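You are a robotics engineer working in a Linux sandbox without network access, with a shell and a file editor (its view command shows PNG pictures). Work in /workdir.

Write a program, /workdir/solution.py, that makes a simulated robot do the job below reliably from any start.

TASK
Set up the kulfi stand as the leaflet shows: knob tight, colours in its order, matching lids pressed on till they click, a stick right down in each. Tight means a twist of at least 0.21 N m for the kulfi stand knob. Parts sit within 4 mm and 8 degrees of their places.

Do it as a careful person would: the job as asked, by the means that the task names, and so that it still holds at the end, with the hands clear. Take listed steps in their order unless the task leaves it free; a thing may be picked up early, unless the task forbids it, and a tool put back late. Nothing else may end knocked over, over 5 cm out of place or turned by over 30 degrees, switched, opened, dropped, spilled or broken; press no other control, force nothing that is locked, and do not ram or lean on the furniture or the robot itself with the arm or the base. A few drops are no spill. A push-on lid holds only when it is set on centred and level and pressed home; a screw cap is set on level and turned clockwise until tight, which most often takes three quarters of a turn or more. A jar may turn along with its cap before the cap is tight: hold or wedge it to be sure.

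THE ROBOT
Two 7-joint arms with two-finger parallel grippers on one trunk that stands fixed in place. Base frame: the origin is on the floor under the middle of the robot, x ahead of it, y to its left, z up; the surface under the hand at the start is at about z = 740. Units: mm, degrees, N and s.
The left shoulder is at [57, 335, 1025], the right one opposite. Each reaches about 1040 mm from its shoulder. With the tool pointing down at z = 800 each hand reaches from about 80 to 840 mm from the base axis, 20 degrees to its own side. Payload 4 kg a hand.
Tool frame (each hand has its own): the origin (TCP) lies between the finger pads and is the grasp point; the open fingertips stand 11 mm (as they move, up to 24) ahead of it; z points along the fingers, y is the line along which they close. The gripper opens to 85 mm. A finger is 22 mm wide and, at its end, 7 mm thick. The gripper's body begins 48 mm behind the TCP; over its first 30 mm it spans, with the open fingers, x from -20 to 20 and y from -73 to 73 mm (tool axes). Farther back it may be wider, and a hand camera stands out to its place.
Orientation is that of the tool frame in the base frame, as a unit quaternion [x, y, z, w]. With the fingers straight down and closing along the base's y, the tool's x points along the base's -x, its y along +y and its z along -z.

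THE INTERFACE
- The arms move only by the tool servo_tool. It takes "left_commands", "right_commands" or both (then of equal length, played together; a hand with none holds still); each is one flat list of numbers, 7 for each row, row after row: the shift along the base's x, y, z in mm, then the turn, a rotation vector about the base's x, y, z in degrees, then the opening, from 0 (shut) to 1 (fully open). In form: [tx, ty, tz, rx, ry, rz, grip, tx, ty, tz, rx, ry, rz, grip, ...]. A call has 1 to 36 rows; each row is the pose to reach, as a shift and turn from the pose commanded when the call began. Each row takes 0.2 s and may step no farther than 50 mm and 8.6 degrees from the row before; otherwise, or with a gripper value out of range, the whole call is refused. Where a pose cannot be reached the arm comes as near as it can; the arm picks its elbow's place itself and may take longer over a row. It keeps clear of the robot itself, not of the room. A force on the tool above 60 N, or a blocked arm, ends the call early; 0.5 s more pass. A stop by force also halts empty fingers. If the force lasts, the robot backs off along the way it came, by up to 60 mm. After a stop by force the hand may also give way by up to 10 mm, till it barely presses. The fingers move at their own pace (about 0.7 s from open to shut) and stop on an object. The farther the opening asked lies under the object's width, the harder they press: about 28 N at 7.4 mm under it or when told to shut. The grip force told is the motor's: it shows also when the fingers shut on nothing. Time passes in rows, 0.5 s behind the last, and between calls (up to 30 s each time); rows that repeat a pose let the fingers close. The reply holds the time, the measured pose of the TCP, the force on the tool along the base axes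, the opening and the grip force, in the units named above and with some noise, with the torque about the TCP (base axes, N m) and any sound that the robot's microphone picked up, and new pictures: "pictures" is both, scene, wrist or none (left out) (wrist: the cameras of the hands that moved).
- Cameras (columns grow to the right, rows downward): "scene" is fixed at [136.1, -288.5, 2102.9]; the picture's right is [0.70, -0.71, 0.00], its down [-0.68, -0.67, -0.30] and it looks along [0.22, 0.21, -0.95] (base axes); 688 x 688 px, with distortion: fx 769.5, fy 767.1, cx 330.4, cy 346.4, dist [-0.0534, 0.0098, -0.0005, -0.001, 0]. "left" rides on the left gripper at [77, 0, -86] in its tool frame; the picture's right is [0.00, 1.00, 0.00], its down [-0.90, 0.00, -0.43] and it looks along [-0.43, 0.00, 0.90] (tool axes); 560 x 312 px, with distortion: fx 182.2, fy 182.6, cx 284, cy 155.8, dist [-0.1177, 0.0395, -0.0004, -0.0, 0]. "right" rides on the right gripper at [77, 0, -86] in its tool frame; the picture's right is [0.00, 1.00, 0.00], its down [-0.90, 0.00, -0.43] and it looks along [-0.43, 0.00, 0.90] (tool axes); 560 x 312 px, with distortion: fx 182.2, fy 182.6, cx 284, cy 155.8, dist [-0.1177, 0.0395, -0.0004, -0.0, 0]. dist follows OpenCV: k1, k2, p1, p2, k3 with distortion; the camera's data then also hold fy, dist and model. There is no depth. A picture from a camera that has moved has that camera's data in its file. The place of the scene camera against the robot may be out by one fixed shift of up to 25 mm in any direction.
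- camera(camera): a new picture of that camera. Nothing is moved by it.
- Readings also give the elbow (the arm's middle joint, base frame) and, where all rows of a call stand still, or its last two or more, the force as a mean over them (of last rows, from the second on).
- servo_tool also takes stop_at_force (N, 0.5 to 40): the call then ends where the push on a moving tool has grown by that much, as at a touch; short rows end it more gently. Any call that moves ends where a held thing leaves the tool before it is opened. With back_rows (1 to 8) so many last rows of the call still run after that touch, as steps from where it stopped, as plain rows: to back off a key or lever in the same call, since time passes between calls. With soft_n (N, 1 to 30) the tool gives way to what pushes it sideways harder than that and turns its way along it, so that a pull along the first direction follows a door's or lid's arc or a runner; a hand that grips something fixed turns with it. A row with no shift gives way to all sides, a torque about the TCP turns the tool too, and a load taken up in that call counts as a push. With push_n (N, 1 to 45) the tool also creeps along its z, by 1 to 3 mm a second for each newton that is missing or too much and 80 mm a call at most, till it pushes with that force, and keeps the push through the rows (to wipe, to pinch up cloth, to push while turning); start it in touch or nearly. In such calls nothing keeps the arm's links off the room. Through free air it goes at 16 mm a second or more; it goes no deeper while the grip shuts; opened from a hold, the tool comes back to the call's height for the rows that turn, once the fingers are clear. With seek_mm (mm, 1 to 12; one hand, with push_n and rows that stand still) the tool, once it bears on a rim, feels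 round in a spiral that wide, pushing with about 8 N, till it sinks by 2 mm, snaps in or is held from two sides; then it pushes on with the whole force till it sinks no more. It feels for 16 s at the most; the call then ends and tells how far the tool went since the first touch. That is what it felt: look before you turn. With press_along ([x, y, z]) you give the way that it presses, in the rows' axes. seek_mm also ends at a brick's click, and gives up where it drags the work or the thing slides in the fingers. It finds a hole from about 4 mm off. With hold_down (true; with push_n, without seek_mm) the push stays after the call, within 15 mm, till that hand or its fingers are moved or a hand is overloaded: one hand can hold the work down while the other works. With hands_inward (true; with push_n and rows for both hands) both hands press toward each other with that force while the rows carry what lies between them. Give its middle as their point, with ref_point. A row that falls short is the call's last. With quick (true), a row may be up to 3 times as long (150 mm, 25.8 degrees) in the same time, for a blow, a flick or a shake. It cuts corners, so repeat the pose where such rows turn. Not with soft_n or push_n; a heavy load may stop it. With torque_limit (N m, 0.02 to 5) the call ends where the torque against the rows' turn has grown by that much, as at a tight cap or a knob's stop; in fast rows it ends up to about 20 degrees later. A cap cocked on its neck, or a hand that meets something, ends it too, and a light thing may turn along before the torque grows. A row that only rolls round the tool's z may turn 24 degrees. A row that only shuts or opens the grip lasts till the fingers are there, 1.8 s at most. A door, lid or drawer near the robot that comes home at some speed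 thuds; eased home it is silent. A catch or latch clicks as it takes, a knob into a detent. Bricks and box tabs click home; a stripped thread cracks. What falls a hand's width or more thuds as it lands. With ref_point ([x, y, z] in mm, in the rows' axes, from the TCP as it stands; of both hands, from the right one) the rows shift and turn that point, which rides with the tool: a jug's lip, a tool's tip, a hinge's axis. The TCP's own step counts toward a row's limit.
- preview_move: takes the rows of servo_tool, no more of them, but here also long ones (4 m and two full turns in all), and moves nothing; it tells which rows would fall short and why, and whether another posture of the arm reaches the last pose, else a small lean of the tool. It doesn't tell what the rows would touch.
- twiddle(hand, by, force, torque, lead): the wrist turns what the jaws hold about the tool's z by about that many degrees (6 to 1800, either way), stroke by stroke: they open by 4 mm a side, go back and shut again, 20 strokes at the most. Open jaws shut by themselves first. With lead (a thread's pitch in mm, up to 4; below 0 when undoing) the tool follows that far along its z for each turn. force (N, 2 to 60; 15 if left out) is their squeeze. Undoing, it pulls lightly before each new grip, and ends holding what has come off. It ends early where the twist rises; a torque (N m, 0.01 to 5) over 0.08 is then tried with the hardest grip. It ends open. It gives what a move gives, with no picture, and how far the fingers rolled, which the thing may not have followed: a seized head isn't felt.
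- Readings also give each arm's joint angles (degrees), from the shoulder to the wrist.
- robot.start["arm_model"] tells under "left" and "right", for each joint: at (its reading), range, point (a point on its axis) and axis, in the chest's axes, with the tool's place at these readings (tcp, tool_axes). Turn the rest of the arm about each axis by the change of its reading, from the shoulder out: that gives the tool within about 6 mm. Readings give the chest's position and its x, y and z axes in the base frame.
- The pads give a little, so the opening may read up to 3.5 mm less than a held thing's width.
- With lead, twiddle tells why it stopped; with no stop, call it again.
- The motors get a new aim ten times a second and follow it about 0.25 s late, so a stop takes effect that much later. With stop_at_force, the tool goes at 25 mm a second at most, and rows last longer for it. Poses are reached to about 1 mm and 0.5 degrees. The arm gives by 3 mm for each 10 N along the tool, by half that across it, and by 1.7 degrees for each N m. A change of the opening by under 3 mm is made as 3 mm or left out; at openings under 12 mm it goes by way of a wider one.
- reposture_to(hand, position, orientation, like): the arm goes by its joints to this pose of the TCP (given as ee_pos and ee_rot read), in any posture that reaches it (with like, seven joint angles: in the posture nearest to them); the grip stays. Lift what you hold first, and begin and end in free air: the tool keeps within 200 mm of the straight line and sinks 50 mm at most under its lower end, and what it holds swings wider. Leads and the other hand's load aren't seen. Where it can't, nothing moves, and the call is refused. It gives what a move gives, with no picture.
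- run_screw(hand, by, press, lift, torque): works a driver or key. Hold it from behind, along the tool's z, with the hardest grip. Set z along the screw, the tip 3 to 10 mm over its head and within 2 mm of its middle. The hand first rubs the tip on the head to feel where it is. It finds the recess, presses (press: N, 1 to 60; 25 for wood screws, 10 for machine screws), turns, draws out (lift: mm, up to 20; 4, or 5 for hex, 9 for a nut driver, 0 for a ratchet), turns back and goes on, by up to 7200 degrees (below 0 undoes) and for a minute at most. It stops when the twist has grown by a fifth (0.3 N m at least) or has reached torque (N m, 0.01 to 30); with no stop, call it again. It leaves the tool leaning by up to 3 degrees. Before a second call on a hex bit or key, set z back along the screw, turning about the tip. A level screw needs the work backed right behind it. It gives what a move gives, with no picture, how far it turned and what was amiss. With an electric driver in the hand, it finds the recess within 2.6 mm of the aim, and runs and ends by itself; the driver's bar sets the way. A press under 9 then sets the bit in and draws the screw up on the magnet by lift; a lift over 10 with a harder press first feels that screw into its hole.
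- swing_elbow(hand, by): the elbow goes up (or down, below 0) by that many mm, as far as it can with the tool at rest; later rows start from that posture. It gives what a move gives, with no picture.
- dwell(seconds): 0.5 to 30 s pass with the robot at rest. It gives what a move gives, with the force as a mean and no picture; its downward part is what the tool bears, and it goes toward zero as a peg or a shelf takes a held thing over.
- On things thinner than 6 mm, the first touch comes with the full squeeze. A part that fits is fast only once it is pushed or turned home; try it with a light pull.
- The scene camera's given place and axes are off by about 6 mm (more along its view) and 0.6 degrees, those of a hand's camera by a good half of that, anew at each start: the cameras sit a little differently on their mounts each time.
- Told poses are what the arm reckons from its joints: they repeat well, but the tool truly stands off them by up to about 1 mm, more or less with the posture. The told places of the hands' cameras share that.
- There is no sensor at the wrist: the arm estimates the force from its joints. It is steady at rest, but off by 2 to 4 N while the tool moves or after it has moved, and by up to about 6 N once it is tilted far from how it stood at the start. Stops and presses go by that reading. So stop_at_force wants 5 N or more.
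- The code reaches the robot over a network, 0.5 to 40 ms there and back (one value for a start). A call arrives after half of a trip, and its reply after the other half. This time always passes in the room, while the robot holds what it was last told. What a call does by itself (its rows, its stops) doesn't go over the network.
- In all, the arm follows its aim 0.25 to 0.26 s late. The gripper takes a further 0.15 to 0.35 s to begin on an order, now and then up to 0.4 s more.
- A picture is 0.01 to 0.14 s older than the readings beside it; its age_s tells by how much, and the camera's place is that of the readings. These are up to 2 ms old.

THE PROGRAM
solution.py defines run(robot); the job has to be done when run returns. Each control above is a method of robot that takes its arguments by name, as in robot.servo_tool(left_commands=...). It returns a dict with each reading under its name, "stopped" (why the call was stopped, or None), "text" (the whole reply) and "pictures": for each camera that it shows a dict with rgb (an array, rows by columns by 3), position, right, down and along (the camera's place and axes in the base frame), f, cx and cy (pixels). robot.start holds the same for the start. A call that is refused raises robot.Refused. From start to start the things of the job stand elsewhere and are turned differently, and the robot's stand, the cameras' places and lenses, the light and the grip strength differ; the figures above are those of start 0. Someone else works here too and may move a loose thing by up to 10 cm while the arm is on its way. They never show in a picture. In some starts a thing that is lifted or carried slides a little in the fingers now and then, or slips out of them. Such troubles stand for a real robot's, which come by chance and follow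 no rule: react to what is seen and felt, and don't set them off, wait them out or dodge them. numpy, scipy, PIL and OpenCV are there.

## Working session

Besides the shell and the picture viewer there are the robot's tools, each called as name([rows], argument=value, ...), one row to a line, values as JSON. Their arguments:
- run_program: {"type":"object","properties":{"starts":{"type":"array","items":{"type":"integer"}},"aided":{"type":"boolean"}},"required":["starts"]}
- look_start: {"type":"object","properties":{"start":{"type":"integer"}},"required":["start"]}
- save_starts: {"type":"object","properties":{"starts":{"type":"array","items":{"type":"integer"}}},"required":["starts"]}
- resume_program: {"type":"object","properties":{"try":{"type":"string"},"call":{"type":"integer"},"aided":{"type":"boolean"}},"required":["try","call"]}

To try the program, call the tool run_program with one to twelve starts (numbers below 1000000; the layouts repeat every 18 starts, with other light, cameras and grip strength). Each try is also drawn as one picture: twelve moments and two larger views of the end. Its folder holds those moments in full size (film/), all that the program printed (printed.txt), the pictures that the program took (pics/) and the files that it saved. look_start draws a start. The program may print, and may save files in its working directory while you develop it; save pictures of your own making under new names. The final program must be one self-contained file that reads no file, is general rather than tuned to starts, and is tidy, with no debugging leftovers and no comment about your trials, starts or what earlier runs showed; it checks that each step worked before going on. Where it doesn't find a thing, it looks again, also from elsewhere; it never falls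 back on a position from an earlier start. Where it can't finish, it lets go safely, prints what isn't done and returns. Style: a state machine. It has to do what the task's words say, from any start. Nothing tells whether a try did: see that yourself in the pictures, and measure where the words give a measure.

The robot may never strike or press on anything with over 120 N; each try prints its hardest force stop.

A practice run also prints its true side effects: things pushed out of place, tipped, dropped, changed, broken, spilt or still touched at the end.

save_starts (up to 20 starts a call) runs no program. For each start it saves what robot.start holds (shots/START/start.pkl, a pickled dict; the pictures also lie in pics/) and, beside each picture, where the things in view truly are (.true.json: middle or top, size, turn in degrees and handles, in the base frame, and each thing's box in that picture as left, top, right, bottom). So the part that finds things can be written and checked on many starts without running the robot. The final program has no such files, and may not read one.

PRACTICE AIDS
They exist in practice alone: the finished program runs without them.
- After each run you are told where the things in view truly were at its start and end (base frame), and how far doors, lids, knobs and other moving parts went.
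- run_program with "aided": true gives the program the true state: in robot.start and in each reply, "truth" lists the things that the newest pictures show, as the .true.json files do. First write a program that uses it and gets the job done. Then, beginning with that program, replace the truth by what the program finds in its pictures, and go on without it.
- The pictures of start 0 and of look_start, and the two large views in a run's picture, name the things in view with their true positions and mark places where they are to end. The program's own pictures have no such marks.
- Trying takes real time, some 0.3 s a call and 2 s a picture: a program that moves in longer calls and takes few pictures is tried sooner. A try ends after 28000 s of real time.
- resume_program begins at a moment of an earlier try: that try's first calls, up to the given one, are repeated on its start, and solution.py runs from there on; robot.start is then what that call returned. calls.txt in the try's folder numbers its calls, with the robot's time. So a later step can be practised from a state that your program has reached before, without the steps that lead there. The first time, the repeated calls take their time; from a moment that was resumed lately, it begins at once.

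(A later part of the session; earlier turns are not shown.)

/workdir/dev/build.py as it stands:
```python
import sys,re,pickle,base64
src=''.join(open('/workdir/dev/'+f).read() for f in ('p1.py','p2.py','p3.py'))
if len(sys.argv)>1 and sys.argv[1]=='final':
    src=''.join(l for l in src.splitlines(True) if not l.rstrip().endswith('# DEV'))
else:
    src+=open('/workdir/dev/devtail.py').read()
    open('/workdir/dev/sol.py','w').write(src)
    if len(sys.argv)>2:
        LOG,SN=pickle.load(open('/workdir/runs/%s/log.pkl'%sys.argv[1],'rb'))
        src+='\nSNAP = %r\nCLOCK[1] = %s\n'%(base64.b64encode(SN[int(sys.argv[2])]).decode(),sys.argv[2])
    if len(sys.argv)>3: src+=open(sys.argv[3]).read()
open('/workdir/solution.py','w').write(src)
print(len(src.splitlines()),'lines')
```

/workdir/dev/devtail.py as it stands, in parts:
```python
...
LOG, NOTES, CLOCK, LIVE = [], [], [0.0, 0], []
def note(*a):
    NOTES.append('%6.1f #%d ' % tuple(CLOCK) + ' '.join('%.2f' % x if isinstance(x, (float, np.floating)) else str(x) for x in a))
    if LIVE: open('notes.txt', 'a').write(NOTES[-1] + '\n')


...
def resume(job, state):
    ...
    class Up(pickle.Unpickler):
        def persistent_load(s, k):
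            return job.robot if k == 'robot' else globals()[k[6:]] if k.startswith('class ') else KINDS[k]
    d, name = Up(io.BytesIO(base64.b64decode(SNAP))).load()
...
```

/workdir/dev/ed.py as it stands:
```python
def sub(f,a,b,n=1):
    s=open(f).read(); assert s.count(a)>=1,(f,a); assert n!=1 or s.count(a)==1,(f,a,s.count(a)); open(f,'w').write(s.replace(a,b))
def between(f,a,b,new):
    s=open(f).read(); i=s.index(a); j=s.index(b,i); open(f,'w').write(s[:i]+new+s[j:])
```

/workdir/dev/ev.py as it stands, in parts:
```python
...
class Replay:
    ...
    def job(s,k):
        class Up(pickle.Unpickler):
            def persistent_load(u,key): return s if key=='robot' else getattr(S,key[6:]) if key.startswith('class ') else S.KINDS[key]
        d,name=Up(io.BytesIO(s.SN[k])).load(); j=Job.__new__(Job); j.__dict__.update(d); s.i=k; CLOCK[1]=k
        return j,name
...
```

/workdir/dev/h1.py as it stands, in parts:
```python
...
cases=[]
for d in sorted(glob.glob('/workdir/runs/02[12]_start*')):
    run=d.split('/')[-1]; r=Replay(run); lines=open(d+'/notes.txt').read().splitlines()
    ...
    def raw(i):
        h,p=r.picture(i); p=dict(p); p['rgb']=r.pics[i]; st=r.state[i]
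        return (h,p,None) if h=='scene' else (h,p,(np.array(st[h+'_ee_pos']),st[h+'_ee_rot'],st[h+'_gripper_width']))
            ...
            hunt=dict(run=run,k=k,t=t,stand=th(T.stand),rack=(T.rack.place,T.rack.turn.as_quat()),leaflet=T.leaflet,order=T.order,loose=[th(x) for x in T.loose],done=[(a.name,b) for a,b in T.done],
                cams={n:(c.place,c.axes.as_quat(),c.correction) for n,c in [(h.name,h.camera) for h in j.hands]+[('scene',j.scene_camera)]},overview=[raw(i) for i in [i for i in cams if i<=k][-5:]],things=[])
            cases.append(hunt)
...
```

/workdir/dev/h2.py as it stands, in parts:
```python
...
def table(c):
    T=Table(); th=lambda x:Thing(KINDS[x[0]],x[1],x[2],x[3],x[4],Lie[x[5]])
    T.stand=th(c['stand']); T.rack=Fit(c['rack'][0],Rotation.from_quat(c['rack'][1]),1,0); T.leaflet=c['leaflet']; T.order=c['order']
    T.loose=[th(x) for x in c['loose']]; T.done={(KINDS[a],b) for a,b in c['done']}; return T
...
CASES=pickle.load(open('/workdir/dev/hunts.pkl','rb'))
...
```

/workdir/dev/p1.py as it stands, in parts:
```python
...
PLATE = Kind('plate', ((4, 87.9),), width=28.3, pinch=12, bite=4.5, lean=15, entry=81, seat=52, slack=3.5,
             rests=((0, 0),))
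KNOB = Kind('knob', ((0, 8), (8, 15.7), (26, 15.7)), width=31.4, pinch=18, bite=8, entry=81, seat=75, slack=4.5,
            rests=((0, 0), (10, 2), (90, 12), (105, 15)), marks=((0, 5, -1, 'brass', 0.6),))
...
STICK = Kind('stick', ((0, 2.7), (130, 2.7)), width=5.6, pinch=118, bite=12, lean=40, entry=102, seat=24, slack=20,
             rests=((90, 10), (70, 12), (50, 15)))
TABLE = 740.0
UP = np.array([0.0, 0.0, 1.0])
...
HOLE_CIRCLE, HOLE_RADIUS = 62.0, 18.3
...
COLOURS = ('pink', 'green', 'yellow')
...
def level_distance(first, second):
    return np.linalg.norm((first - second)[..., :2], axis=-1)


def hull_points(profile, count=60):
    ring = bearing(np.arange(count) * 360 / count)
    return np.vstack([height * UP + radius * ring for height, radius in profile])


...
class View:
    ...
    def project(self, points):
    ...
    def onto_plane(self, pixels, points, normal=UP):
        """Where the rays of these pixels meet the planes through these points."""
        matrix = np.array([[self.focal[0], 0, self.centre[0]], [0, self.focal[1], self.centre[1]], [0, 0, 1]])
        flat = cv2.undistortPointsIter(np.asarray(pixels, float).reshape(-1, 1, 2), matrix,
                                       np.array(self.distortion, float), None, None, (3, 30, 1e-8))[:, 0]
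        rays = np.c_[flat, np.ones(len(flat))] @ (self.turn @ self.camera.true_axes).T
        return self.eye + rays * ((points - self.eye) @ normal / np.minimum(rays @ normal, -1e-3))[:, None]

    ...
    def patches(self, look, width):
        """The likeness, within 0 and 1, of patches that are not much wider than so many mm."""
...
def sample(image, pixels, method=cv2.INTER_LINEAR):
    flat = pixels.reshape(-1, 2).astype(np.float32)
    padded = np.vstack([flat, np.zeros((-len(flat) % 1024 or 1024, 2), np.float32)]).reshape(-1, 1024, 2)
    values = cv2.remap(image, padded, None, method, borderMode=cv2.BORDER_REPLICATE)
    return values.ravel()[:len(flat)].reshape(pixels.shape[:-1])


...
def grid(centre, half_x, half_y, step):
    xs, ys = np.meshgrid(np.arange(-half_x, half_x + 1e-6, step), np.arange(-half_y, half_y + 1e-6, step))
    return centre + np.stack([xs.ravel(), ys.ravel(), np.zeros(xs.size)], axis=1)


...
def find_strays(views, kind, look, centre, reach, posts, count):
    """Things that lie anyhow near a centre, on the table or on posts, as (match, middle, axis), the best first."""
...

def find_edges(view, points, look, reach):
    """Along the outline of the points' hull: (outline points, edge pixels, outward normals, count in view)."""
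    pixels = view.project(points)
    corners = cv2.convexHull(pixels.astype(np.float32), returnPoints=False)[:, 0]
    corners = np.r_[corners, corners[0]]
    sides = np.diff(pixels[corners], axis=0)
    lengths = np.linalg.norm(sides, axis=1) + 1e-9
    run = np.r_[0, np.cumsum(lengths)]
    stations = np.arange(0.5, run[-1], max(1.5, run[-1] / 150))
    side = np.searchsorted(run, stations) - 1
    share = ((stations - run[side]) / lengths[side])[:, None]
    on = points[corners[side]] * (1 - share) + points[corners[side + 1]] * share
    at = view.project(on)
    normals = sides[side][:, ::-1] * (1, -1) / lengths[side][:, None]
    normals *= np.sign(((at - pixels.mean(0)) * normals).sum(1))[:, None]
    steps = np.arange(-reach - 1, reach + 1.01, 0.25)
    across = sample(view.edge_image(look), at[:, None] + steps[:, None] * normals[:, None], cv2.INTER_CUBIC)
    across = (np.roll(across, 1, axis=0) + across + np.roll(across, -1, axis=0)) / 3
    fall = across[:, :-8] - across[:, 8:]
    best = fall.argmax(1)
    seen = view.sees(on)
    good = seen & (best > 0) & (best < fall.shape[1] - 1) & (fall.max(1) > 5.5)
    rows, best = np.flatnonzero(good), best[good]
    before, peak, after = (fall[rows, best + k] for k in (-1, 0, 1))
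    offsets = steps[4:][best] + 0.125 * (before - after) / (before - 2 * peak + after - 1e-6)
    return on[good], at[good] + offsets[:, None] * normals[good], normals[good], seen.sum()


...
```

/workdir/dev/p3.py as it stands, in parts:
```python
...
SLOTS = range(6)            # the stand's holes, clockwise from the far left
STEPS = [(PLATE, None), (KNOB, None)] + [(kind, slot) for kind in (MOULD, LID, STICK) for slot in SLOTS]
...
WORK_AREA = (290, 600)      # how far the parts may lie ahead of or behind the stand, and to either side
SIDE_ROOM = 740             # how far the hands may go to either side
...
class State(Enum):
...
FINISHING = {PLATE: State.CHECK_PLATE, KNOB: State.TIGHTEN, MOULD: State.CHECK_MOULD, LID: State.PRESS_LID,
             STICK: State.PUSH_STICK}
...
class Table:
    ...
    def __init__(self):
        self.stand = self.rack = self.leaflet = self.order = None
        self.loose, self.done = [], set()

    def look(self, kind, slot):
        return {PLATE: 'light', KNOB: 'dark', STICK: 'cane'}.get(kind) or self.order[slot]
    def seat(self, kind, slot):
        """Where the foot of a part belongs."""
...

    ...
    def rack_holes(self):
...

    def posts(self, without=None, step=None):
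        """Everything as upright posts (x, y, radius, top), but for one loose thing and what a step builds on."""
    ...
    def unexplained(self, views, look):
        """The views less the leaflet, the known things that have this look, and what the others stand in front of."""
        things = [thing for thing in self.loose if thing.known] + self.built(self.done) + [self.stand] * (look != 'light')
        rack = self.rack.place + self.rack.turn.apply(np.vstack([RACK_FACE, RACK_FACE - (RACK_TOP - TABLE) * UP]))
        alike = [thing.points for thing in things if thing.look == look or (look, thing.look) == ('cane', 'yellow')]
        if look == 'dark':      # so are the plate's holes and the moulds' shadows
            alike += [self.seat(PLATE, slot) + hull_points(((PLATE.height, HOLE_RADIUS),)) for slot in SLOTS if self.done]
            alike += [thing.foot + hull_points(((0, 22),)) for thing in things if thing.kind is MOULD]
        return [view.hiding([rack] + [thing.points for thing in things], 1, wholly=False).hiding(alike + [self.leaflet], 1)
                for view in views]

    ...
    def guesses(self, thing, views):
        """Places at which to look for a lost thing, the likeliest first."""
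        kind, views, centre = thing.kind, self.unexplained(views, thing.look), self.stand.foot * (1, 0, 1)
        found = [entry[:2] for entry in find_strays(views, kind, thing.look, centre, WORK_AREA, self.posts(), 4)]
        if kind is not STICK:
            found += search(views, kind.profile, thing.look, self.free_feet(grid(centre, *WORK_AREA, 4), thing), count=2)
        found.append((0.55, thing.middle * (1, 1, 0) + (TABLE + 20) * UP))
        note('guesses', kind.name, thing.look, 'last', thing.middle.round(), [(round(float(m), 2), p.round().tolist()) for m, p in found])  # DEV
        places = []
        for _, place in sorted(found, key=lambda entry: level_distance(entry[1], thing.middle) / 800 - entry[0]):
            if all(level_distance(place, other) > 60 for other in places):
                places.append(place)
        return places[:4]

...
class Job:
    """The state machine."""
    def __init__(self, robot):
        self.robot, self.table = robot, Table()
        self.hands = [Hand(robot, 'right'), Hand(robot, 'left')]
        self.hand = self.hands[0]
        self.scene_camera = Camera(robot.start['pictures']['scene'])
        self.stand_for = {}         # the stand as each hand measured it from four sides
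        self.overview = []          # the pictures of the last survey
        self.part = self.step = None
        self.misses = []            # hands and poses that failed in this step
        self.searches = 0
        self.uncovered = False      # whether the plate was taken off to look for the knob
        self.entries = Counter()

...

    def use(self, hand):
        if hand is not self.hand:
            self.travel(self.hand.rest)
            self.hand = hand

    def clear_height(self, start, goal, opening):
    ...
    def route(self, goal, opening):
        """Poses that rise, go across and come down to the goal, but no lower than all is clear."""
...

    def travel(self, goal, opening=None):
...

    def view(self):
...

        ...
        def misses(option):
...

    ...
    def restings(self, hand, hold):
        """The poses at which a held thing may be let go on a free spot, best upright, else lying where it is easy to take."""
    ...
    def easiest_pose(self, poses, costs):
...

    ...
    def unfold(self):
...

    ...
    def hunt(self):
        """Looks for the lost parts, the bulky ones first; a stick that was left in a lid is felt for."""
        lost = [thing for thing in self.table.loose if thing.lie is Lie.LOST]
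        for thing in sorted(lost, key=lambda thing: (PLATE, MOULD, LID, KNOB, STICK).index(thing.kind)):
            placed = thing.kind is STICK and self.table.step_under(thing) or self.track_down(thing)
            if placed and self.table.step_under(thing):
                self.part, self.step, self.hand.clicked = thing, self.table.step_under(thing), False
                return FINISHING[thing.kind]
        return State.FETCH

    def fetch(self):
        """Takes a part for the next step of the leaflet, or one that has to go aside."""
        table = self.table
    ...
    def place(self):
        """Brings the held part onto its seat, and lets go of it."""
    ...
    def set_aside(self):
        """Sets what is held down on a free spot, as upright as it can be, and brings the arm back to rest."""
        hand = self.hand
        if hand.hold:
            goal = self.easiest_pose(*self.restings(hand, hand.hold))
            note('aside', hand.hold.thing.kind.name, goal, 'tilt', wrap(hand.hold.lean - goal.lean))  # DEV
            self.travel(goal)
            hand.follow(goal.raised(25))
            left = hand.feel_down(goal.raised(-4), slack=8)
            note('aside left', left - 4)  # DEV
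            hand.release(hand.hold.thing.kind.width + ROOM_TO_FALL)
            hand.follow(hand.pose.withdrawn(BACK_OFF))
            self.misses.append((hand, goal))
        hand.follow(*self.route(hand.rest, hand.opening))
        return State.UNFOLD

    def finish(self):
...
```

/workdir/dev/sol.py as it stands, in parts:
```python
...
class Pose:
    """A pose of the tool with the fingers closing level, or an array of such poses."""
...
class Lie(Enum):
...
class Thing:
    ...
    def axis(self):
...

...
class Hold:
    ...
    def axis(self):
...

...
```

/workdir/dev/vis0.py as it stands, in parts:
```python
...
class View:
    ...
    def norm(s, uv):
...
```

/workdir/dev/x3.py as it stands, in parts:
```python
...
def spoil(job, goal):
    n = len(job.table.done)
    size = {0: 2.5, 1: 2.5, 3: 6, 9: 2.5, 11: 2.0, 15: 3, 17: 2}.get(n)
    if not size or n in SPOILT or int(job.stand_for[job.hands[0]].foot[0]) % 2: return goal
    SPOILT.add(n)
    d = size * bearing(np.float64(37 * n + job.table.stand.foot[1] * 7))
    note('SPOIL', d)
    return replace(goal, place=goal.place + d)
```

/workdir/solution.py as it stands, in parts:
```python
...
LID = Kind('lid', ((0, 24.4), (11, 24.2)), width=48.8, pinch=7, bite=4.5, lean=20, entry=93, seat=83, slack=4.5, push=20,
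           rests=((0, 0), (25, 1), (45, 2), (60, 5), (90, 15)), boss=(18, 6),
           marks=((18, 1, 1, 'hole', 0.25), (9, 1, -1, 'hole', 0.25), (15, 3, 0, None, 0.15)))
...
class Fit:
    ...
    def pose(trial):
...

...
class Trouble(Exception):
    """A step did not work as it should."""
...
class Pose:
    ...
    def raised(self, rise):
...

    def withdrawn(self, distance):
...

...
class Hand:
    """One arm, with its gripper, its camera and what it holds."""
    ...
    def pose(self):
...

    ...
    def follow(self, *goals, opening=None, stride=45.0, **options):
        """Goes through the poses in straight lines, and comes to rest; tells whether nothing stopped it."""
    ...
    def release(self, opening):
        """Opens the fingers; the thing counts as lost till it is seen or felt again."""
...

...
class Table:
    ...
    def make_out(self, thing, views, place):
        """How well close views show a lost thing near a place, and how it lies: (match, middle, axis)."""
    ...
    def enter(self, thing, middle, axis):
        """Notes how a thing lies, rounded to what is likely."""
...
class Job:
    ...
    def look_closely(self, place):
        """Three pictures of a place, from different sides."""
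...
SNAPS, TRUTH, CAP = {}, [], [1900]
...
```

View /workdir/v/a.png

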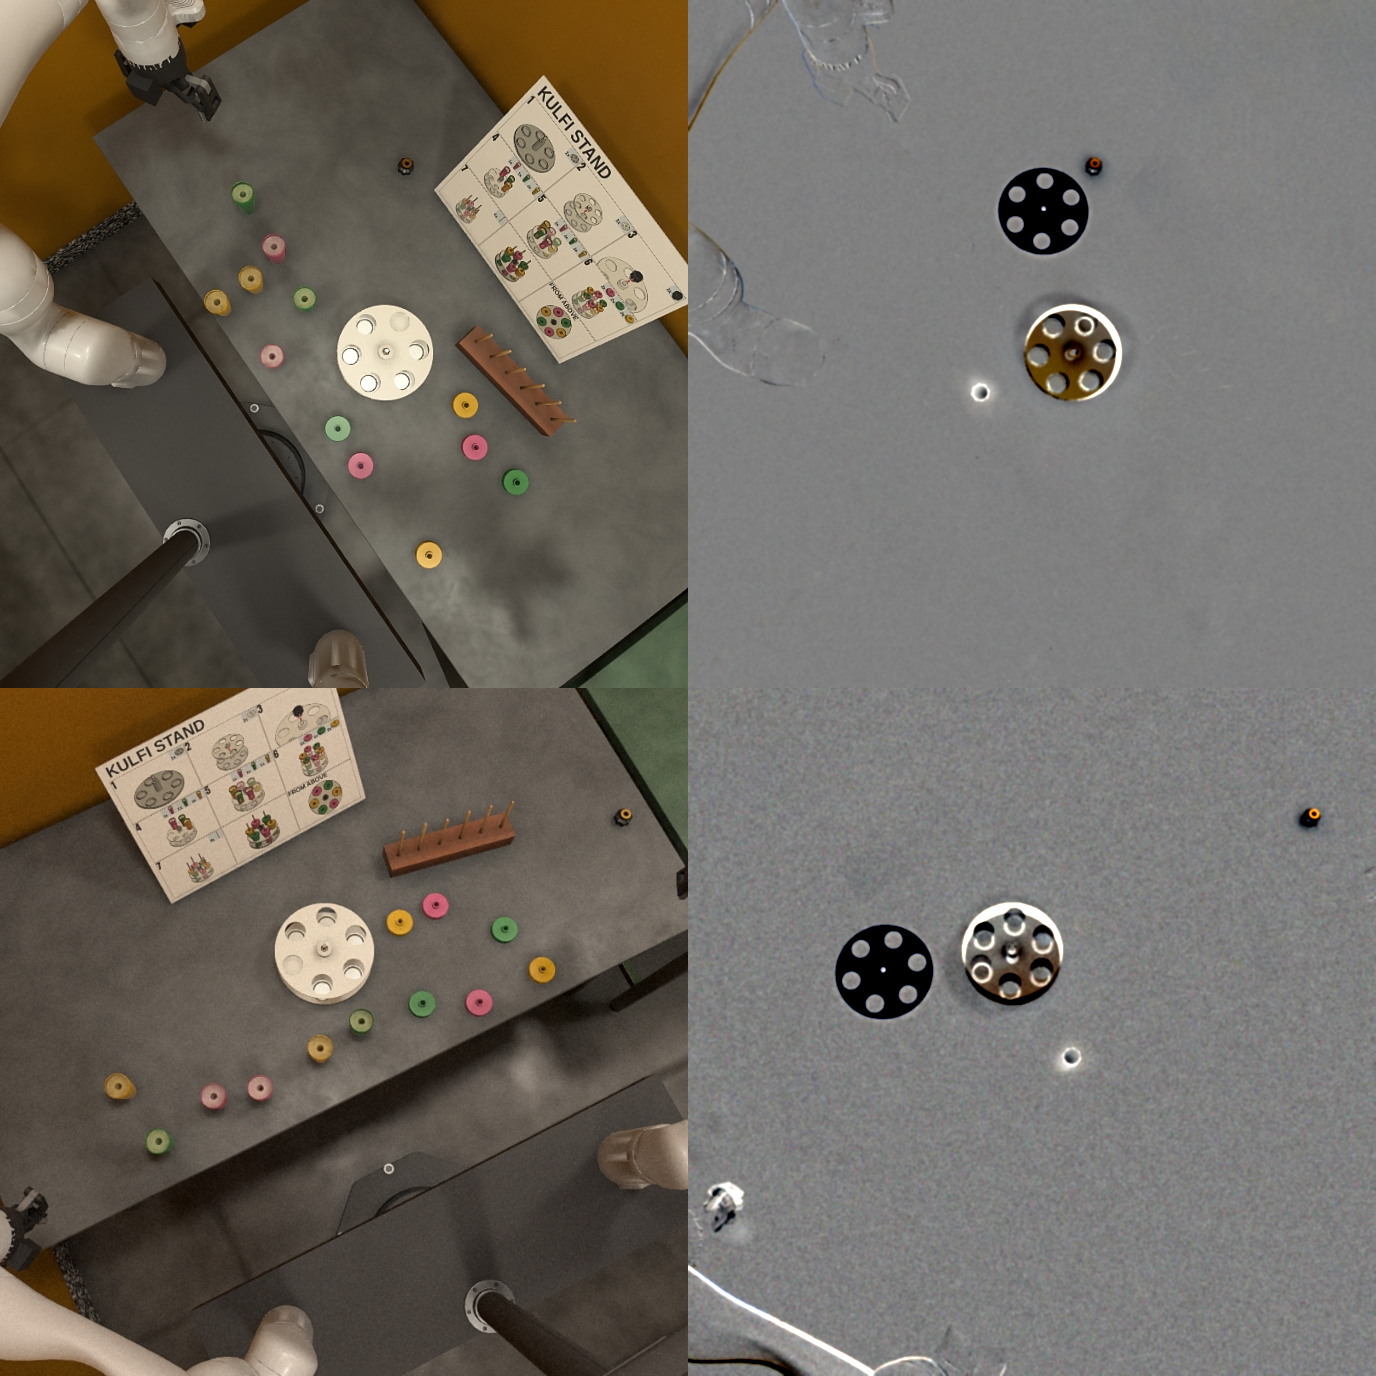

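```bash
cd /workdir/dev; grep -hE "FOUND lid|aside lid|elbow" ../runs/023_start4*/notes.txt | sed 's/np.float64//g; s/Pose(place=array//; s/\.00//g; s/  */ /g' | cut -c1-170 | head -20
python - <<'EOF'
from ed import *
sub('p1.py','''def find_edges(view''','''def find_new(scene, first, kind, look):
    """Where a fixed camera shows something of this look that its first picture did not, as (match, place)."""
    now, then = (view.patches(look, 2 * kind.radius) for view in (scene, first))
    new = ((now > 0.5) & (cv2.dilate(then, None) < 0.3) & (scene.hidden < TABLE)).astype(np.uint8)
    _, _, stats, middles = cv2.connectedComponentsWithStats(cv2.morphologyEx(new, cv2.MORPH_CLOSE, np.ones((5, 5))))
    return [(min(0.4 + area / 150, 1), scene.onto_plane(middle, (TABLE + 15) * UP)[0])
            for area, middle in zip(stats[1:, cv2.CC_STAT_AREA], middles[1:]) if area > 25]


def is_unchanged(scene, first, place):
    """Whether a fixed camera shows a place as its first picture did."""
    change = cv2.GaussianBlur(np.log((scene.rgb + 10) / (first.rgb + 10)), (0, 0), 1.5)
    return sample(np.abs(change).max(2), scene.project(grid(place, 8, 8, 2))).max() < 0.18


def find_edges(view''')
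sub('p3.py','''        self.loose, self.done = [], set()
''','''        self.loose, self.done = [], set()
        self.first_scene = self.scene = None    # the fixed camera's first and latest pictures
''')
sub('p3.py','''        if look == 'dark':      # so are the plate's holes and the moulds' shadows
            alike += [self.seat(PLATE, slot) + hull_points(((PLATE.height, HOLE_RADIUS),)) for slot in SLOTS if self.done]
''','''        if look == 'dark':      # so are the plate's holes and the moulds' shadows
            alike += [self.seat(PLATE, slot) + hull_points(((PLATE.height, HOLE_RADIUS),)) for slot in SLOTS if self.done]
            alike += [thing.points for thing in self.loose if thing.kind is PLATE and thing.known]
''')
between('p3.py','''        kind, views, centre = thing.kind, self.unexplained(views, thing.look), self.stand.foot * (1, 0, 1)''','''        note('guesses\'''','''        kind, centre = thing.kind, self.stand.foot * (1, 0, 1)
        scene, *views = self.unexplained([self.scene] + views, thing.look)
        found = [entry[:2] for entry in find_strays(views, kind, thing.look, centre, WORK_AREA, self.posts(), 4)]
        found = [(match - 0.3 * is_unchanged(scene, self.first_scene, place), place) for match, place in found]
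        found += [(match, place) for match, place in find_new(scene, self.first_scene, kind, thing.look)
                  if abs(place[0] - centre[0]) < WORK_AREA[0] + 50 and abs(place[1]) < SIDE_ROOM]
        found.append((0.55, thing.middle * (1, 1, 0) + (TABLE + 20) * UP))
''')
sub('p3.py','''            if kind is not PLATE or np.linalg''','''            if thing.look not in COLOURS and is_unchanged(self.scene, self.first_scene, middle):
                match -= 0.17
            if kind is not PLATE or np.linalg''')
sub('p3.py','''            if kind is STICK and abs(axis[2]) > 0.98 and level_distance(self.rack_holes(), middle).min() < 8:
                match += 0.25       # it shows poorly against the rack
            if thing.look''','''            if kind is STICK and abs(axis[2]) > 0.98 and level_distance(self.rack_holes(), middle).min() < 8:
                match += 0.25       # it shows poorly against the rack
            elif thing.look''')
sub('p3.py','{KNOB: 0.45, STICK: 0.57}','{KNOB: 0.4, STICK: 0.55}')
sub('p3.py','''        self.overview = views + [scene] * bool(self.scene_camera.correction.any())
''','''        self.overview = views + [scene] * bool(self.scene_camera.correction.any())
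        table.scene, table.first_scene = scene, table.first_scene or scene
''')
# dev: snapshots without pictures
sub('devtail.py','''        if isinstance(o, Kind): return o.name
''','''        if isinstance(o, Kind): return o.name
        if isinstance(o, View): return 'view'
''')
sub('devtail.py',"return job.robot if k == 'robot' else","return job.robot if k == 'robot' else None if k == 'view' else")
sub('ev.py',"return s if key=='robot' else","return s if key=='robot' else None if key=='view' else")
sub('h1.py',"02[12]_start*","02[123]_start*")
sub('h1.py',"things=[])","first=raw(cams[0]),things=[])")
sub('h2.py',"out=[]\n","out=[]; T.scene=ov[0]; T.first_scene=view(c,c['first']); assert c['overview'][0][0]=='scene' and c['first'][0]=='scene'\n")
EOF
python build.py; python h1.py
cat > h3.py <<'EOF'
"""guess ranks"""
from h2 import *
def test(c):
    T=table(c); ov=[view(c,r) for r in c['overview']]; out=[]; T.scene=ov[0]; T.first_scene=view(c,c['first'])
    for t in c['things'][:1]:
        lost=[x for x in T.loose if x.lie is Lie.LOST and (x.kind.name,x.look)==(t['kind'],t['look'])]
        if not lost or t['kind'] not in sys.argv[1]: continue
        thing=min(lost,key=lambda x:np.linalg.norm(x.middle-t['last'])); NOTES.clear()
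        G=T.guesses(thing,ov)
        out.append('%s #%d %s %s | %s'%(c['run'][2:].replace('_start','/'),c['k'],t['kind'],[g[:2].round().astype(int).tolist() for g in G],(t['found'] or '')[6:].split('middle')[-1][:24]))
    return out
from multiprocessing import Pool
seen=set(); sel=[]
for c in CASES:
    key=(c['run'],tuple((t['kind'],t['look'],tuple((t['last']/15).round())) for t in c['things'][:1]))
    if key in seen: continue
    seen.add(key); sel.append(c)
with Pool(2) as p:
    for o in p.imap(test,sel):
        for l in o: print(l,flush=True)
EOF
OMP_NUM_THREADS=1 python h3.py knob,plate
```

```text
1137.2 #727 elbow 903.90 [ 353.8 84.2 1198.9] [-142.6 -65. -141.5 77.2 25.8 74.2 -123.7]
1334.1 #850 elbow 986.90 [ 44.9 -712. 1202.2] [-91.2 65.8 -49.1 128.2 -41.3 35.7 149.2]
1384.6 #876 FOUND lid green ASTRAY match 0.65 middle [ 474.25 -390.29 752.5 ] yaw -180 tilt 180 TRUE [301.0, -275.0, 749.0] tilt 0 d [ 173.3 -115.3 3.5]
 569.7 #342 elbow 1029.10 [ 443.8 -349.1 1197.2] [175. -66.6 114.9 97.3 15.5 27.3 67.9]
1273.2 #790 elbow 1020.90 [ 406.9 -497.1 1192.8] [-24.9 66.7 -23.5 72.6 -29.6 92.3 138.3]
 653.7 #378 elbow 939.20 [ 111.1 -709.9 1198.9] [-81.1 66.4 -60.5 104.3 -16.1 30. 105.3]
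 693.8 #403 FOUND lid yellow READY match 0.86 middle [ 579.32 -409.43 745.5 ] yaw 0 tilt 0 TRUE [423.0, -366.0, 749.0] tilt 0 d [156.3 -43.4 -3.5]
 840.1 #494 FOUND lid green ASTRAY match 0.79 middle [ 584.29 -370.18 752.12] yaw 90.99 tilt 16.28 TRUE [423.0, -366.0, 749.0] tilt 0 d [161.3 -4.2 3.1]
 928.6 #544 aside lid ([ 520.38, -184.13, 763.75]), heading=(80.0), lean=(14.561916480293661)) tilt 0
 987.1 #576 FOUND lid green READY match 0.74 middle [ 521.48 -179.9 745.5 ] yaw 0 tilt 0 TRUE [423.0, -366.0, 749.0] tilt 0 d [ 98.5 186.1 -3.5]
1139.7 #663 FOUND lid green READY match 0.75 middle [ 543.24 -170.82 745.5 ] yaw 0 tilt 0 TRUE [423.0, -366.0, 749.0] tilt 0 d [120.2 195.2 -3.5]
1265.1 #739 FOUND lid green ASTRAY match 0.93 middle [ 687.2 -226.36 764.39] yaw -6.27 tilt 113.44 TRUE [423.0, -366.0, 749.0] tilt 0 d [264.2 139.6 15.4]
1389.2 #817 FOUND lid pink ASTRAY match 0.90 middle [ 557.84 -380.69 754.47] yaw -42.58 tilt 157.13 TRUE [423.0, -366.0, 749.0] tilt 0 d [134.8 -14.7 5.5]
1406.8 #827 FOUND lid green ASTRAY match 0.91 middle [ 687.42 -226.4 764.38] yaw -5.87 tilt 113.52 TRUE [423.0, -366.0, 749.0] tilt 0 d [264.4 139.6 15.4]
2036 lines
214 313
1/23 #50 plate [[626, 325], [581, 280], [569, 347], [517, 296]] |  [568.66 346.44 742.  ] 
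2/33 #54 plate [[525, 83], [508, -22]] | 
2/33 #147 plate [[608, 368], [616, 285], [507, -21], [468, -119]] |  [610.52 359.65 742.  ] 
2/36 #72 knob [[496, -33], [656, -27], [323, 260], [471, -168]] |  [494.47 -33.28 809.71] 
2/36 #109 knob [[595, 279], [714, -36], [652, -35], [252, 46]] |  [596.51 276.16 755.7 ] 
2/36 #147 knob [[638, 221], [652, -37], [715, -34], [478, -172]] |  [639.86 218.88 753.  ] 
2/37 #72 plate [[648, 304], [709, 312], [576, 40]] |  [677.49 299.27 742.  ] 
2/37 #133 knob [[537, 50], [356, 124], [599, -111], [696, -80]] | 
2/37 #249 knob [[292, 141], [537, 50], [612, -88], [454, 347]] |  [518.87 216.36 755.7 ] 
2/37 #384 knob [[536, 49], [449, 245], [578, -218], [698, -81]] | 
2/37 #502 knob [[365, -660], [537, 50], [602, -182], [599, -111]] |  [ 457.18 -682.21  755.7
2/37 #566 knob [[457, -682], [537, 49], [579, -219], [351, -140]] |  [ 521.56 -682.07  755.7
2/37 #627 knob [[522, -682], [537, 49], [715, -151], [597, -110]] |  [ 338.95 -474.29  837.8
2/37 #684 knob [[339, -474], [537, 50], [599, -111], [714, -150]] | 
2/37 #769 knob [[324, -380], [537, 50], [715, -150], [451, 315]] | 
2/40 #52 plate [[556, 256], [566, 57], [524, 186], [494, 46]] |  [557.09 259.9  742.  ] 
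3/41 #71 knob [[701, 358], [556, 325], [178, 89], [179, 11]] | 
3/41 #224 knob [[551, 426], [420, 695], [177, 97], [180, 5]] |  [548.99 420.84 755.7 ] 
3/41 #260 knob [[490, 302], [420, 695], [170, 144], [180, 36]] |  [488.55 301.72 753.  ] 
3/41 #296 knob [[442, 19], [178, 92], [179, 21], [178, -284]] | 
3/41 #440 plate [[528, 292], [619, 328], [496, 349], [446, 80]] |  [546.17 299.37 742.  ] 
3/41 #486 knob [[508, 460], [421, 696], [175, 92], [179, 21]] | 
3/41 #655 knob [[155, 315], [509, 460], [418, 699], [172, 119]] |  [506.36 458.74 755.7 ] 
3/41 #780 knob [[489, 106], [177, 67], [179, -30], [598, -161]] | 
3/42 #71 knob [[608, -239], [551, -185], [506, -474], [619, 5]] |  [ 608.89 -250.22  753. 
3/42 #142 knob [[640, 187], [620, 5], [550, -186], [305, 49]] |  [638.54 183.24 755.7 ] 
3/42 #180 knob [[562, 307], [619, 5], [550, -185], [534, 18]] |  [561.95 304.86 753.  ] 
3/42 #216 knob [[549, -184], [617, 8], [533, 18], [523, -263]] | 
3/42 #360 knob [[618, 7], [396, 169], [549, -184], [532, 17]] | 
3/42 #521 plate [[596, 354], [597, 285], [562, -75], [496, -244]] |  [601.72 339.93 742.  ] 
3/42 #616 knob [[628, 390], [557, -131], [530, -287], [686, -203]] |  [ 557.9  -130.71  758.5
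3/42 #704 knob [[580, -454], [699, -391], [540, -254], [431, 210]] |  [ 580.68 -459.13  755.7
3/42 #808 knob [[480, -191], [559, -76], [689, -366], [414, 217]] |  [ 481.31 -199.56  753. 
3/42 #866 knob [[617, -466], [551, -185], [618, 7], [535, 18]] |  [ 619.75 -473.6   753. 
3/43 #71 knob [[685, 342], [609, -72], [534, -228], [477, -268]] | 
3/43 #194 plate [[704, -454], [624, 28], [563, -112]] |  [ 706.48 -460.05  742. 
3/43 #320 knob [[763, -475], [534, -230], [477, -268], [456, -104]] |  [ 648.29 -436.04  755.7
3/43 #413 knob [[648, -436], [534, -229], [477, -265], [359, -143]] |  [ 753.09 -422.91  755.7
3/43 #482 knob [[753, -423], [652, -383], [535, -230], [580, -106]] |  [ 696.33 -400.5   755.7
3/43 #521 knob [[696, -401], [607, -314], [534, -230], [477, -267]] |  [ 761.   -481.88  753. 
3/43 #584 plate [[705, -454], [623, 28], [471, -232]] |  [ 708.56 -459.91  742. 
3/43 #716 knob [[765, -471], [609, -313], [533, -225], [476, -268]] |  [ 751.77 -415.45  755.7
3/44 #71 knob [[643, -486], [604, -387], [640, -150], [417, 624]] |  [ 644.36 -489.29  753. 
3/44 #105 knob [[645, -136], [648, -41], [417, 624], [703, -221]] |  [647.62 -40.68 808.27] 
3/44 #141 knob [[561, -454], [641, -145], [416, 628], [688, -336]] |  [ 561.78 -459.59  753. 
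3/44 #174 knob [[558, -454], [640, -149], [683, -329], [416, 627]] |  [ 559.84 -461.35  753. 
3/44 #208 knob [[504, -500], [645, -136], [609, -369], [418, 624]] |  [ 506.81 -505.64  753. 
3/44 #254 knob [[602, -379], [640, -149], [416, 628], [704, -224]] |  [ 603.09 -378.13  755.7
3/44 #325 knob [[614, -649], [644, -138], [603, -382], [670, -400]] | 
```

```bash
cd /workdir/dev; python - <<'EOF'
from ed import *
sub('p3.py','''    def use(self, hand):
        if hand is not self.hand:
            self.travel(self.hand.rest)
            self.hand = hand
''','''    def park(self):
        self.hand.follow(*self.route(self.hand.rest, self.hand.opening))
        self.hand.unfold()

    def use(self, hand):
        if hand is not self.hand:
            self.park()
            self.hand = hand
''')
sub('p3.py','''                return FINISHING[thing.kind]
        return State.FETCH
''','''                return FINISHING[thing.kind]
        if lost:
            self.park()
        return State.FETCH
''')
sub('p3.py','''        hand.follow(*self.route(hand.rest, hand.opening))
        return State.UNFOLD
''','''        self.park()
        return State.SURVEY
''')
EOF
cat > x6.py <<'EOF'


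CAP[0] = 800
_lift, _picks = Job.lift, Job.picks
STEPS.sort(key=lambda s: s[0] is not LID)


def picks(self, thing, hand):
    return [o for o in _picks(self, thing, hand) if thing.lie is not Lie.READY or abs(o.pose.lean) == 20]


def lift(self):
    _lift(self)
    if self.step is None: return
    self.entries.clear(); self.misses.clear()
    rests = LID.rests
    object.__setattr__(LID, 'rests', ((103, 0),))
    note('INJECT invert')
    try:
        goal = self.easiest_pose(*self.restings(self.hand, self.hand.hold))
    finally:
        object.__setattr__(LID, 'rests', rests)
    self.travel(goal)
    self.hand.follow(goal.raised(4))
    self.hand.release(85)
    self.hand.follow(self.hand.pose.withdrawn(40))
    raise Trouble('injected drop')


Job.lift, Job.picks = lift, picks
_send = Hand.send
def send(self, rows, **o):
    return _send(self, rows, **o)
EOF
python build.py; cat x6.py >> ../solution.py
```

```text
2042 lines
```

run_program(starts=[45,46], aided=true)

```text
start 45: the program ran to its end; ended at 805 s after 416 calls; force stops 0; side effects: none; picture: runs/024_start45/film.png
truly, at the start (base frame, mm): kulfi stand middle [542.0, -35.0, 780.0], turned -82.0 degrees; holed kulfi plate middle [614.0, 256.0, 748.0], turned -86.0 degrees; filled kulfi mould middle [381.0, -57.0, 782.0], turned -129.0 degrees; kulfi stick middle [607.0, -204.0, 813.0], turned -79.0 degrees; filled kulfi mould middle [415.0, 114.0, 782.0], turned -22.0 degrees; kulfi stick middle [617.0, -243.0, 813.0], turned -79.0 degrees; filled kulfi mould middle [433.0, 187.0, 782.0], turned 27.0 degrees; kulfi stick middle [623.0, -282.0, 813.0], turned -79.0 degrees; filled kulfi mould middle [324.0, 99.0, 782.0], turned -40.0 degrees; kulfi stick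 middle [632.0, -321.0, 813.0], turned -79.0 degrees; filled kulfi mould middle [342.0, 219.0, 782.0], turned -24.0 degrees; kulfi stick middle [640.0, -361.0, 813.0], turned -79.0 degrees; filled kulfi mould middle [337.0, 312.0, 782.0], turned 170.0 degrees; kulfi stick middle [646.0, -400.0, 813.0], turned -79.0 degrees; kulfi stand knob middle [343.0, -144.0, 753.0], turned -52.0 degrees; kulfi mould lid middle [501.0, -453.0, 749.0], turned -127.0 degrees
truly, at the end (base frame, mm): kulfi stand middle [542.0, -35.0, 780.0], turned -82.0 degrees; holed kulfi plate middle [614.0, 257.0, 748.0], turned -85.0 degrees; filled kulfi mould middle [446.0, -279.0, 782.0], turned 141.0 degrees; kulfi stick middle [607.0, -204.0, 813.0], turned -79.0 degrees; filled kulfi mould middle [415.0, 114.0, 782.0], turned -22.0 degrees; kulfi stick middle [617.0, -243.0, 813.0], turned -79.0 degrees; filled kulfi mould middle [433.0, 187.0, 782.0], turned 27.0 degrees; kulfi stick middle [623.0, -282.0, 813.0], turned -79.0 degrees; filled kulfi mould middle [324.0, 99.0, 782.0], turned -40.0 degrees; kulfi stick middle [632.0, -321.0, 813.0], turned -79.0 degrees; filled kulfi mould middle [342.0, 219.0, 782.0], turned -24.0 degrees; kulfi stick middle [640.0, -361.0, 813.0], turned -79.0 degrees; filled kulfi mould middle [337.0, 312.0, 782.0], turned 170.0 degrees; kulfi stick middle [646.0, -400.0, 813.0], turned -79.0 degrees; kulfi stand knob middle [339.0, -152.0, 753.0], turned -45.0 degrees; kulfi mould lid middle [501.0, -453.0, 749.0], turned -127.0 degrees
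82 FETCH: injected drop
158 FETCH: injected drop
264 FETCH: injected drop
382 FETCH: injected drop
n(thing)
                                                                     ~~~~~~~~~~~~~~~^^^^^^^
  File "solution.py", line 1558, in track_down
    found = self.table.make_out(thing, self.look_closely(place), place)
                                       ~~~~~~~~~~~~~~~~~^^^^^^^
  File "solution.py", line 1549, in look_closely
    views.append(hand.view())
                 ~~~~~~~~~^^
  File "solution.py", line 1000, in view
    picture = self.robot.camera(camera=self.name)['pictures'][self.name]
              ~~~~~~~~~~~~~~~~~^^^^^^^^^^^^^^^^^^
  File "solution.py", line 2011, in call
    if CLOCK[0] > CAP[0]: raise TimeoutError
                          ^^^^^^^^^^^^^^^^^^
TimeoutError

start 46: the program ran to its end; ended at 802 s after 423 calls; force stops 0; side effects: none; picture: runs/024_start46/film.png
truly, at the start (base frame, mm): kulfi stand middle [562.0, -52.0, 780.0], turned -89.0 degrees; holed kulfi plate middle [675.0, 164.0, 748.0], turned -92.0 degrees; filled kulfi mould middle [354.0, 19.0, 782.0], turned -90.0 degrees; kulfi stick middle [643.0, -259.0, 813.0], turned -81.0 degrees; filled kulfi mould middle [502.0, 134.0, 782.0], turned -103.0 degrees; kulfi stick middle [651.0, -298.0, 813.0], turned -81.0 degrees; filled kulfi mould middle [488.0, 240.0, 782.0], turned 144.0 degrees; kulfi stick middle [656.0, -338.0, 813.0], turned -81.0 degrees; filled kulfi mould middle [462.0, 318.0, 782.0], turned -13.0 degrees; kulfi stick middle [664.0, -377.0, 813.0], turned -81.0 degrees; filled kulfi mould middle [397.0, -94.0, 782.0], turned -116.0 degrees; kulfi stick middle [670.0, -417.0, 813.0], turned -81.0 degrees; filled kulfi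 mould middle [431.0, 148.0, 782.0], turned 30.0 degrees; kulfi stick middle [675.0, -456.0, 813.0], turned -81.0 degrees; kulfi stand knob middle [420.0, 9.0, 753.0], turned -14.0 degrees; kulfi mould lid middle [384.0, -388.0, 749.0], turned 53.0 degrees
truly, at the end (base frame, mm): kulfi stand middle [562.0, -52.0, 780.0], turned -89.0 degrees; holed kulfi plate middle [675.0, 164.0, 748.0], turned -92.0 degrees; filled kulfi mould middle [354.0, 19.0, 782.0], turned -90.0 degrees; kulfi stick middle [643.0, -259.0, 813.0], turned -81.0 degrees; filled kulfi mould middle [502.0, 134.0, 782.0], turned -103.0 degrees; kulfi stick middle [651.0, -298.0, 813.0], turned -81.0 degrees; filled kulfi mould middle [488.0, 240.0, 782.0], turned 144.0 degrees; kulfi stick middle [656.0, -338.0, 813.0], turned -81.0 degrees; filled kulfi mould middle [462.0, 318.0, 782.0], turned -13.0 degrees; kulfi stick middle [664.0, -377.0, 813.0], turned -81.0 degrees; filled kulfi mould middle [397.0, -94.0, 782.0], turned -116.0 degrees; kulfi stick middle [670.0, -417.0, 813.0], turned -81.0 degrees; filled kulfi mould middle [431.0, 148.0, 782.0], turned 30.0 degrees; kulfi stick middle [675.0, -456.0, 813.0], turned -81.0 degrees; kulfi stand knob middle [420.0, 9.0, 753.0], turned -14.0 degrees; kulfi mould lid middle [384.0, -388.0, 749.0], turned 53.0 degrees
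86 FETCH: injected drop
161 FETCH: injected drop
244 FETCH: injected drop
623 FETCH: injected drop
720 FETCH: injected drop
, line 968, in follow
    self.send([[*(pose.place - place), *(pose.turn * turn.inv()).as_rotvec(degrees=True), opening]
    ~~~~~~~~~^^^^^^^^^^^^^^^^^^^^^^^^^^^^^^^^^^^^^^^^^^^^^^^^^^^^^^^^^^^^^^^^^^^^^^^^^^^^^^^^^^^^^
               for pose in chunk], **options)
               ^^^^^^^^^^^^^^^^^^^^^^^^^^^^^^
  File "solution.py", line 947, in send
    self.reply = self.robot.servo_tool(**{f'{self.name}_commands': rows.ravel().tolist()}, **options)
                 ~~~~~~~~~~~~~~~~~~~~~^^^^^^^^^^^^^^^^^^^^^^^^^^^^^^^^^^^^^^^^^^^^^^^^^^^^^^^^^^^^^^^
  File "solution.py", line 2011, in call
    if CLOCK[0] > CAP[0]: raise TimeoutError
                          ^^^^^^^^^^^^^^^^^^
TimeoutError
```

```bash
cd /workdir/dev; cat > nt.sh <<'EOF'
#!/bin/bash
# nt.sh RUN PATTERN [width]
grep -E "$2" /workdir/runs/$1/notes.txt | grep -v "injected drop" | sed 's/np.float64//g; s/Pose(place=array//; s/\.00//g; s/  */ /g; s/heading/h/; s/from.*holdlean/hl/; s/\(\.[0-9]\)[0-9]*/\1/g; s/stopped in row [0-9]* //; s/; the commanded pose.*//' | cut -c1-${3:-150}
EOF
chmod +x nt.sh; for r in 45 46; do echo == $r; ./nt.sh 024_start$r "INJECT|FOUND|plan .*ASTRAY|aside|PRINT|STOP|elbow" | sed 's/TRUE.*//' ; done
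```

```text
== 45
 72.2 #36 INJECT invert
 123.9 #67 FOUND lid pink ASTRAY match 0.9 middle [639.6 345.6 752.5 ] yaw -180 tilt 180 
 148.4 #78 INJECT invert
 199.7 #108 FOUND lid pink ASTRAY match 0.9 middle [639.9 345.7 752.5 ] yaw -180 tilt 180 
 221.8 #119 FOUND lid yellow ASTRAY match 0.9 middle [572.7 342.9 752.5 ] yaw -180 tilt 180 
 254.2 #131 INJECT invert
 305.1 #161 FOUND lid pink ASTRAY match 0.9 middle [640.1 345.5 752.5 ] yaw -180 tilt 180 
 323.1 #171 FOUND lid green ASTRAY match 0.8 middle [465.4 418.7 752.5 ] yaw -180 tilt 180 
 342.2 #182 FOUND lid yellow ASTRAY match 0.9 middle [572.7 342.7 752.5 ] yaw -180 tilt 180 
 373.3 #194 INJECT invert
 433.4 #230 FOUND mould yellow ASTRAY match 0.9 middle [458.8 -96.2 757.7] yaw -65.9 tilt 84.0 
 460.1 #243 FOUND lid pink ASTRAY match 0.9 middle [639.9 345.5 752.5 ] yaw -180 tilt 180 
 481.2 #256 FOUND lid green ASTRAY match 0.8 middle [ 331.7 -109.9 752.5 ] yaw -180 tilt 180 
 505.0 #269 FOUND lid green ASTRAY match 0.8 middle [465.2 418.9 752.5 ] yaw -180 tilt 180 
 523.2 #280 FOUND lid yellow ASTRAY match 0.9 middle [572.9 342.9 752.5 ] yaw -180 tilt 180 
 535.1 #285 plan mould yellow ASTRAY to ASIDE cost -0.1 right lean 35 h 110 hl -49.0
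 550.4 #292 aside mould ([ 444.1 , -285.0, 826.7]), h=(-60.0), lean=(-49.0)) tilt 0
 562.2 #296 aside left 0.8
 605.0 #323 FOUND mould yellow READY match 0.8 middle [ 445.8 -278.5 782.5 ] yaw 0 tilt 0 
 629.7 #335 FOUND lid pink ASTRAY match 0.9 middle [639.9 345.5 752.5 ] yaw -180 tilt 180 
 651.2 #347 FOUND lid green ASTRAY match 0.8 middle [ 332.1 -109.7 752.5 ] yaw -180 tilt 180 
 675.8 #360 FOUND lid green ASTRAY match 0.8 middle [465.7 418.7 752.5 ] yaw -180 tilt 180 
 694.3 #371 FOUND lid yellow ASTRAY match 0.9 middle [572.7 342.8 752.5 ] yaw -180 tilt 180 
 702.2 #374 plan lid green ASTRAY to ASIDE cost -5.8 left lean -45 h 70 hl 135
 734.1 #380 aside lid ([644.3, 117.0, 767.2]), h=(-100.0), lean=(75.0)) tilt 60
 746.5 #383 elbow 956 [ 453.1 404. 1155.9] [ -9.9 71.9 -5.9 57.8 -63. 90.7 131.4]
 751.4 #386 aside left 5.1
 797.7 #414 FOUND lid pink ASTRAY match 0.9 middle [639.8 345.4 752.5 ] yaw -180 tilt 180 
== 46
 73.6 #36 INJECT invert
 129.2 #67 FOUND lid yellow READY match 0.8 middle [669.7 415.5 745.5 ] yaw 0 tilt 0 
 151.6 #79 INJECT invert
 202.1 #111 FOUND lid green ASTRAY match 0.6 middle [598.1 165.2 759.9] yaw -180 tilt 180 
 230.8 #123 INJECT invert
 286.5 #156 FOUND lid pink ASTRAY match 0.8 middle [558.3 339.7 752.5 ] yaw -180 tilt 180 
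 309.1 #168 FOUND lid green ASTRAY match 0.6 middle [597.9 164.0 759.1] yaw 0 tilt 0 
 319.1 #172 plan lid green ASTRAY to ASIDE cost -6.9 left lean 0 h -20 hl 0
 351.1 #178 aside lid ([482.5, 460.0, 764.8]), h=(20.0), lean=(0.0)) tilt 0
 358.8 #182 aside left 9.4
 399.2 #210 FOUND lid pink ASTRAY match 0.8 middle [558.0 339.8 752.5 ] yaw -180 tilt 180 
 417.3 #220 FOUND lid green ASTRAY match 0.8 middle [481.3 458.9 752.5 ] yaw -180 tilt 180 
 424.3 #223 plan lid pink ASTRAY to ASIDE cost 3.2 left lean -45 h 70 hl 135
 443.4 #229 aside lid ([585.7, 442.9, 767.7]), h=(100.0), lean=(75.0)) tilt 60
 452.4 #232 aside left 2.3
 547.9 #285 FOUND mould green READY match 0.5 middle [401.7 -94.4 782.5 ] yaw 0 tilt 0 
 569.4 #297 FOUND lid pink READY match 0.8 middle [586.3 435.0 745.5 ] yaw 0 tilt 0 
 587.7 #307 FOUND lid green ASTRAY match 0.8 middle [481.5 458.8 752.5 ] yaw -180 tilt 180 
 613.4 #319 INJECT invert
 664.0 #350 FOUND lid pink ASTRAY match 0.8 middle [662.7 258.4 752.5 ] yaw -180 tilt 180 
 685.4 #361 FOUND lid green ASTRAY match 0.8 middle [481.6 459.7 752.5 ] yaw -180 tilt 180 
 710.5 #372 INJECT invert
 761.5 #403 FOUND lid pink ASTRAY match 0.8 middle [662.5 258.2 754.7] yaw 0 tilt 0 
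 783.4 #414 FOUND lid green ASTRAY match 0.8 middle [481.6 459.5 752.5 ] yaw -180 tilt 180 
```

```bash
cd /workdir/dev; cat >> x6.py <<'EOF'
_plan, _survey, ONE = Job.plan, Job.survey, []
def plan(self, things):
    if not ONE: ONE.append(min(things, key=lambda t: -t.foot[0]))
    self.entries.clear()
    return _plan(self, ONE)
def survey(self):
    if ONE and ONE[0].lie is Lie.LOST:
        place = ONE[0].middle * (1, 1, 0) + 755 * UP
        m, middle, axis = self.table.make_out(ONE[0], self.look_closely(place), place)
        if m > 0.5:
            self.table.enter(ONE[0], middle, axis); note('FOUND', ONE[0].lie.name, m, ONE[0].middle, ONE[0].tilt)
            self.park(); self.misses.clear()
            return State.FETCH
        self.park()
    return _survey(self)
Job.plan, Job.survey = plan, survey
CAP[0] = 700
EOF
python build.py; cat x6.py >> ../solution.py
```

```text
2042 lines
```

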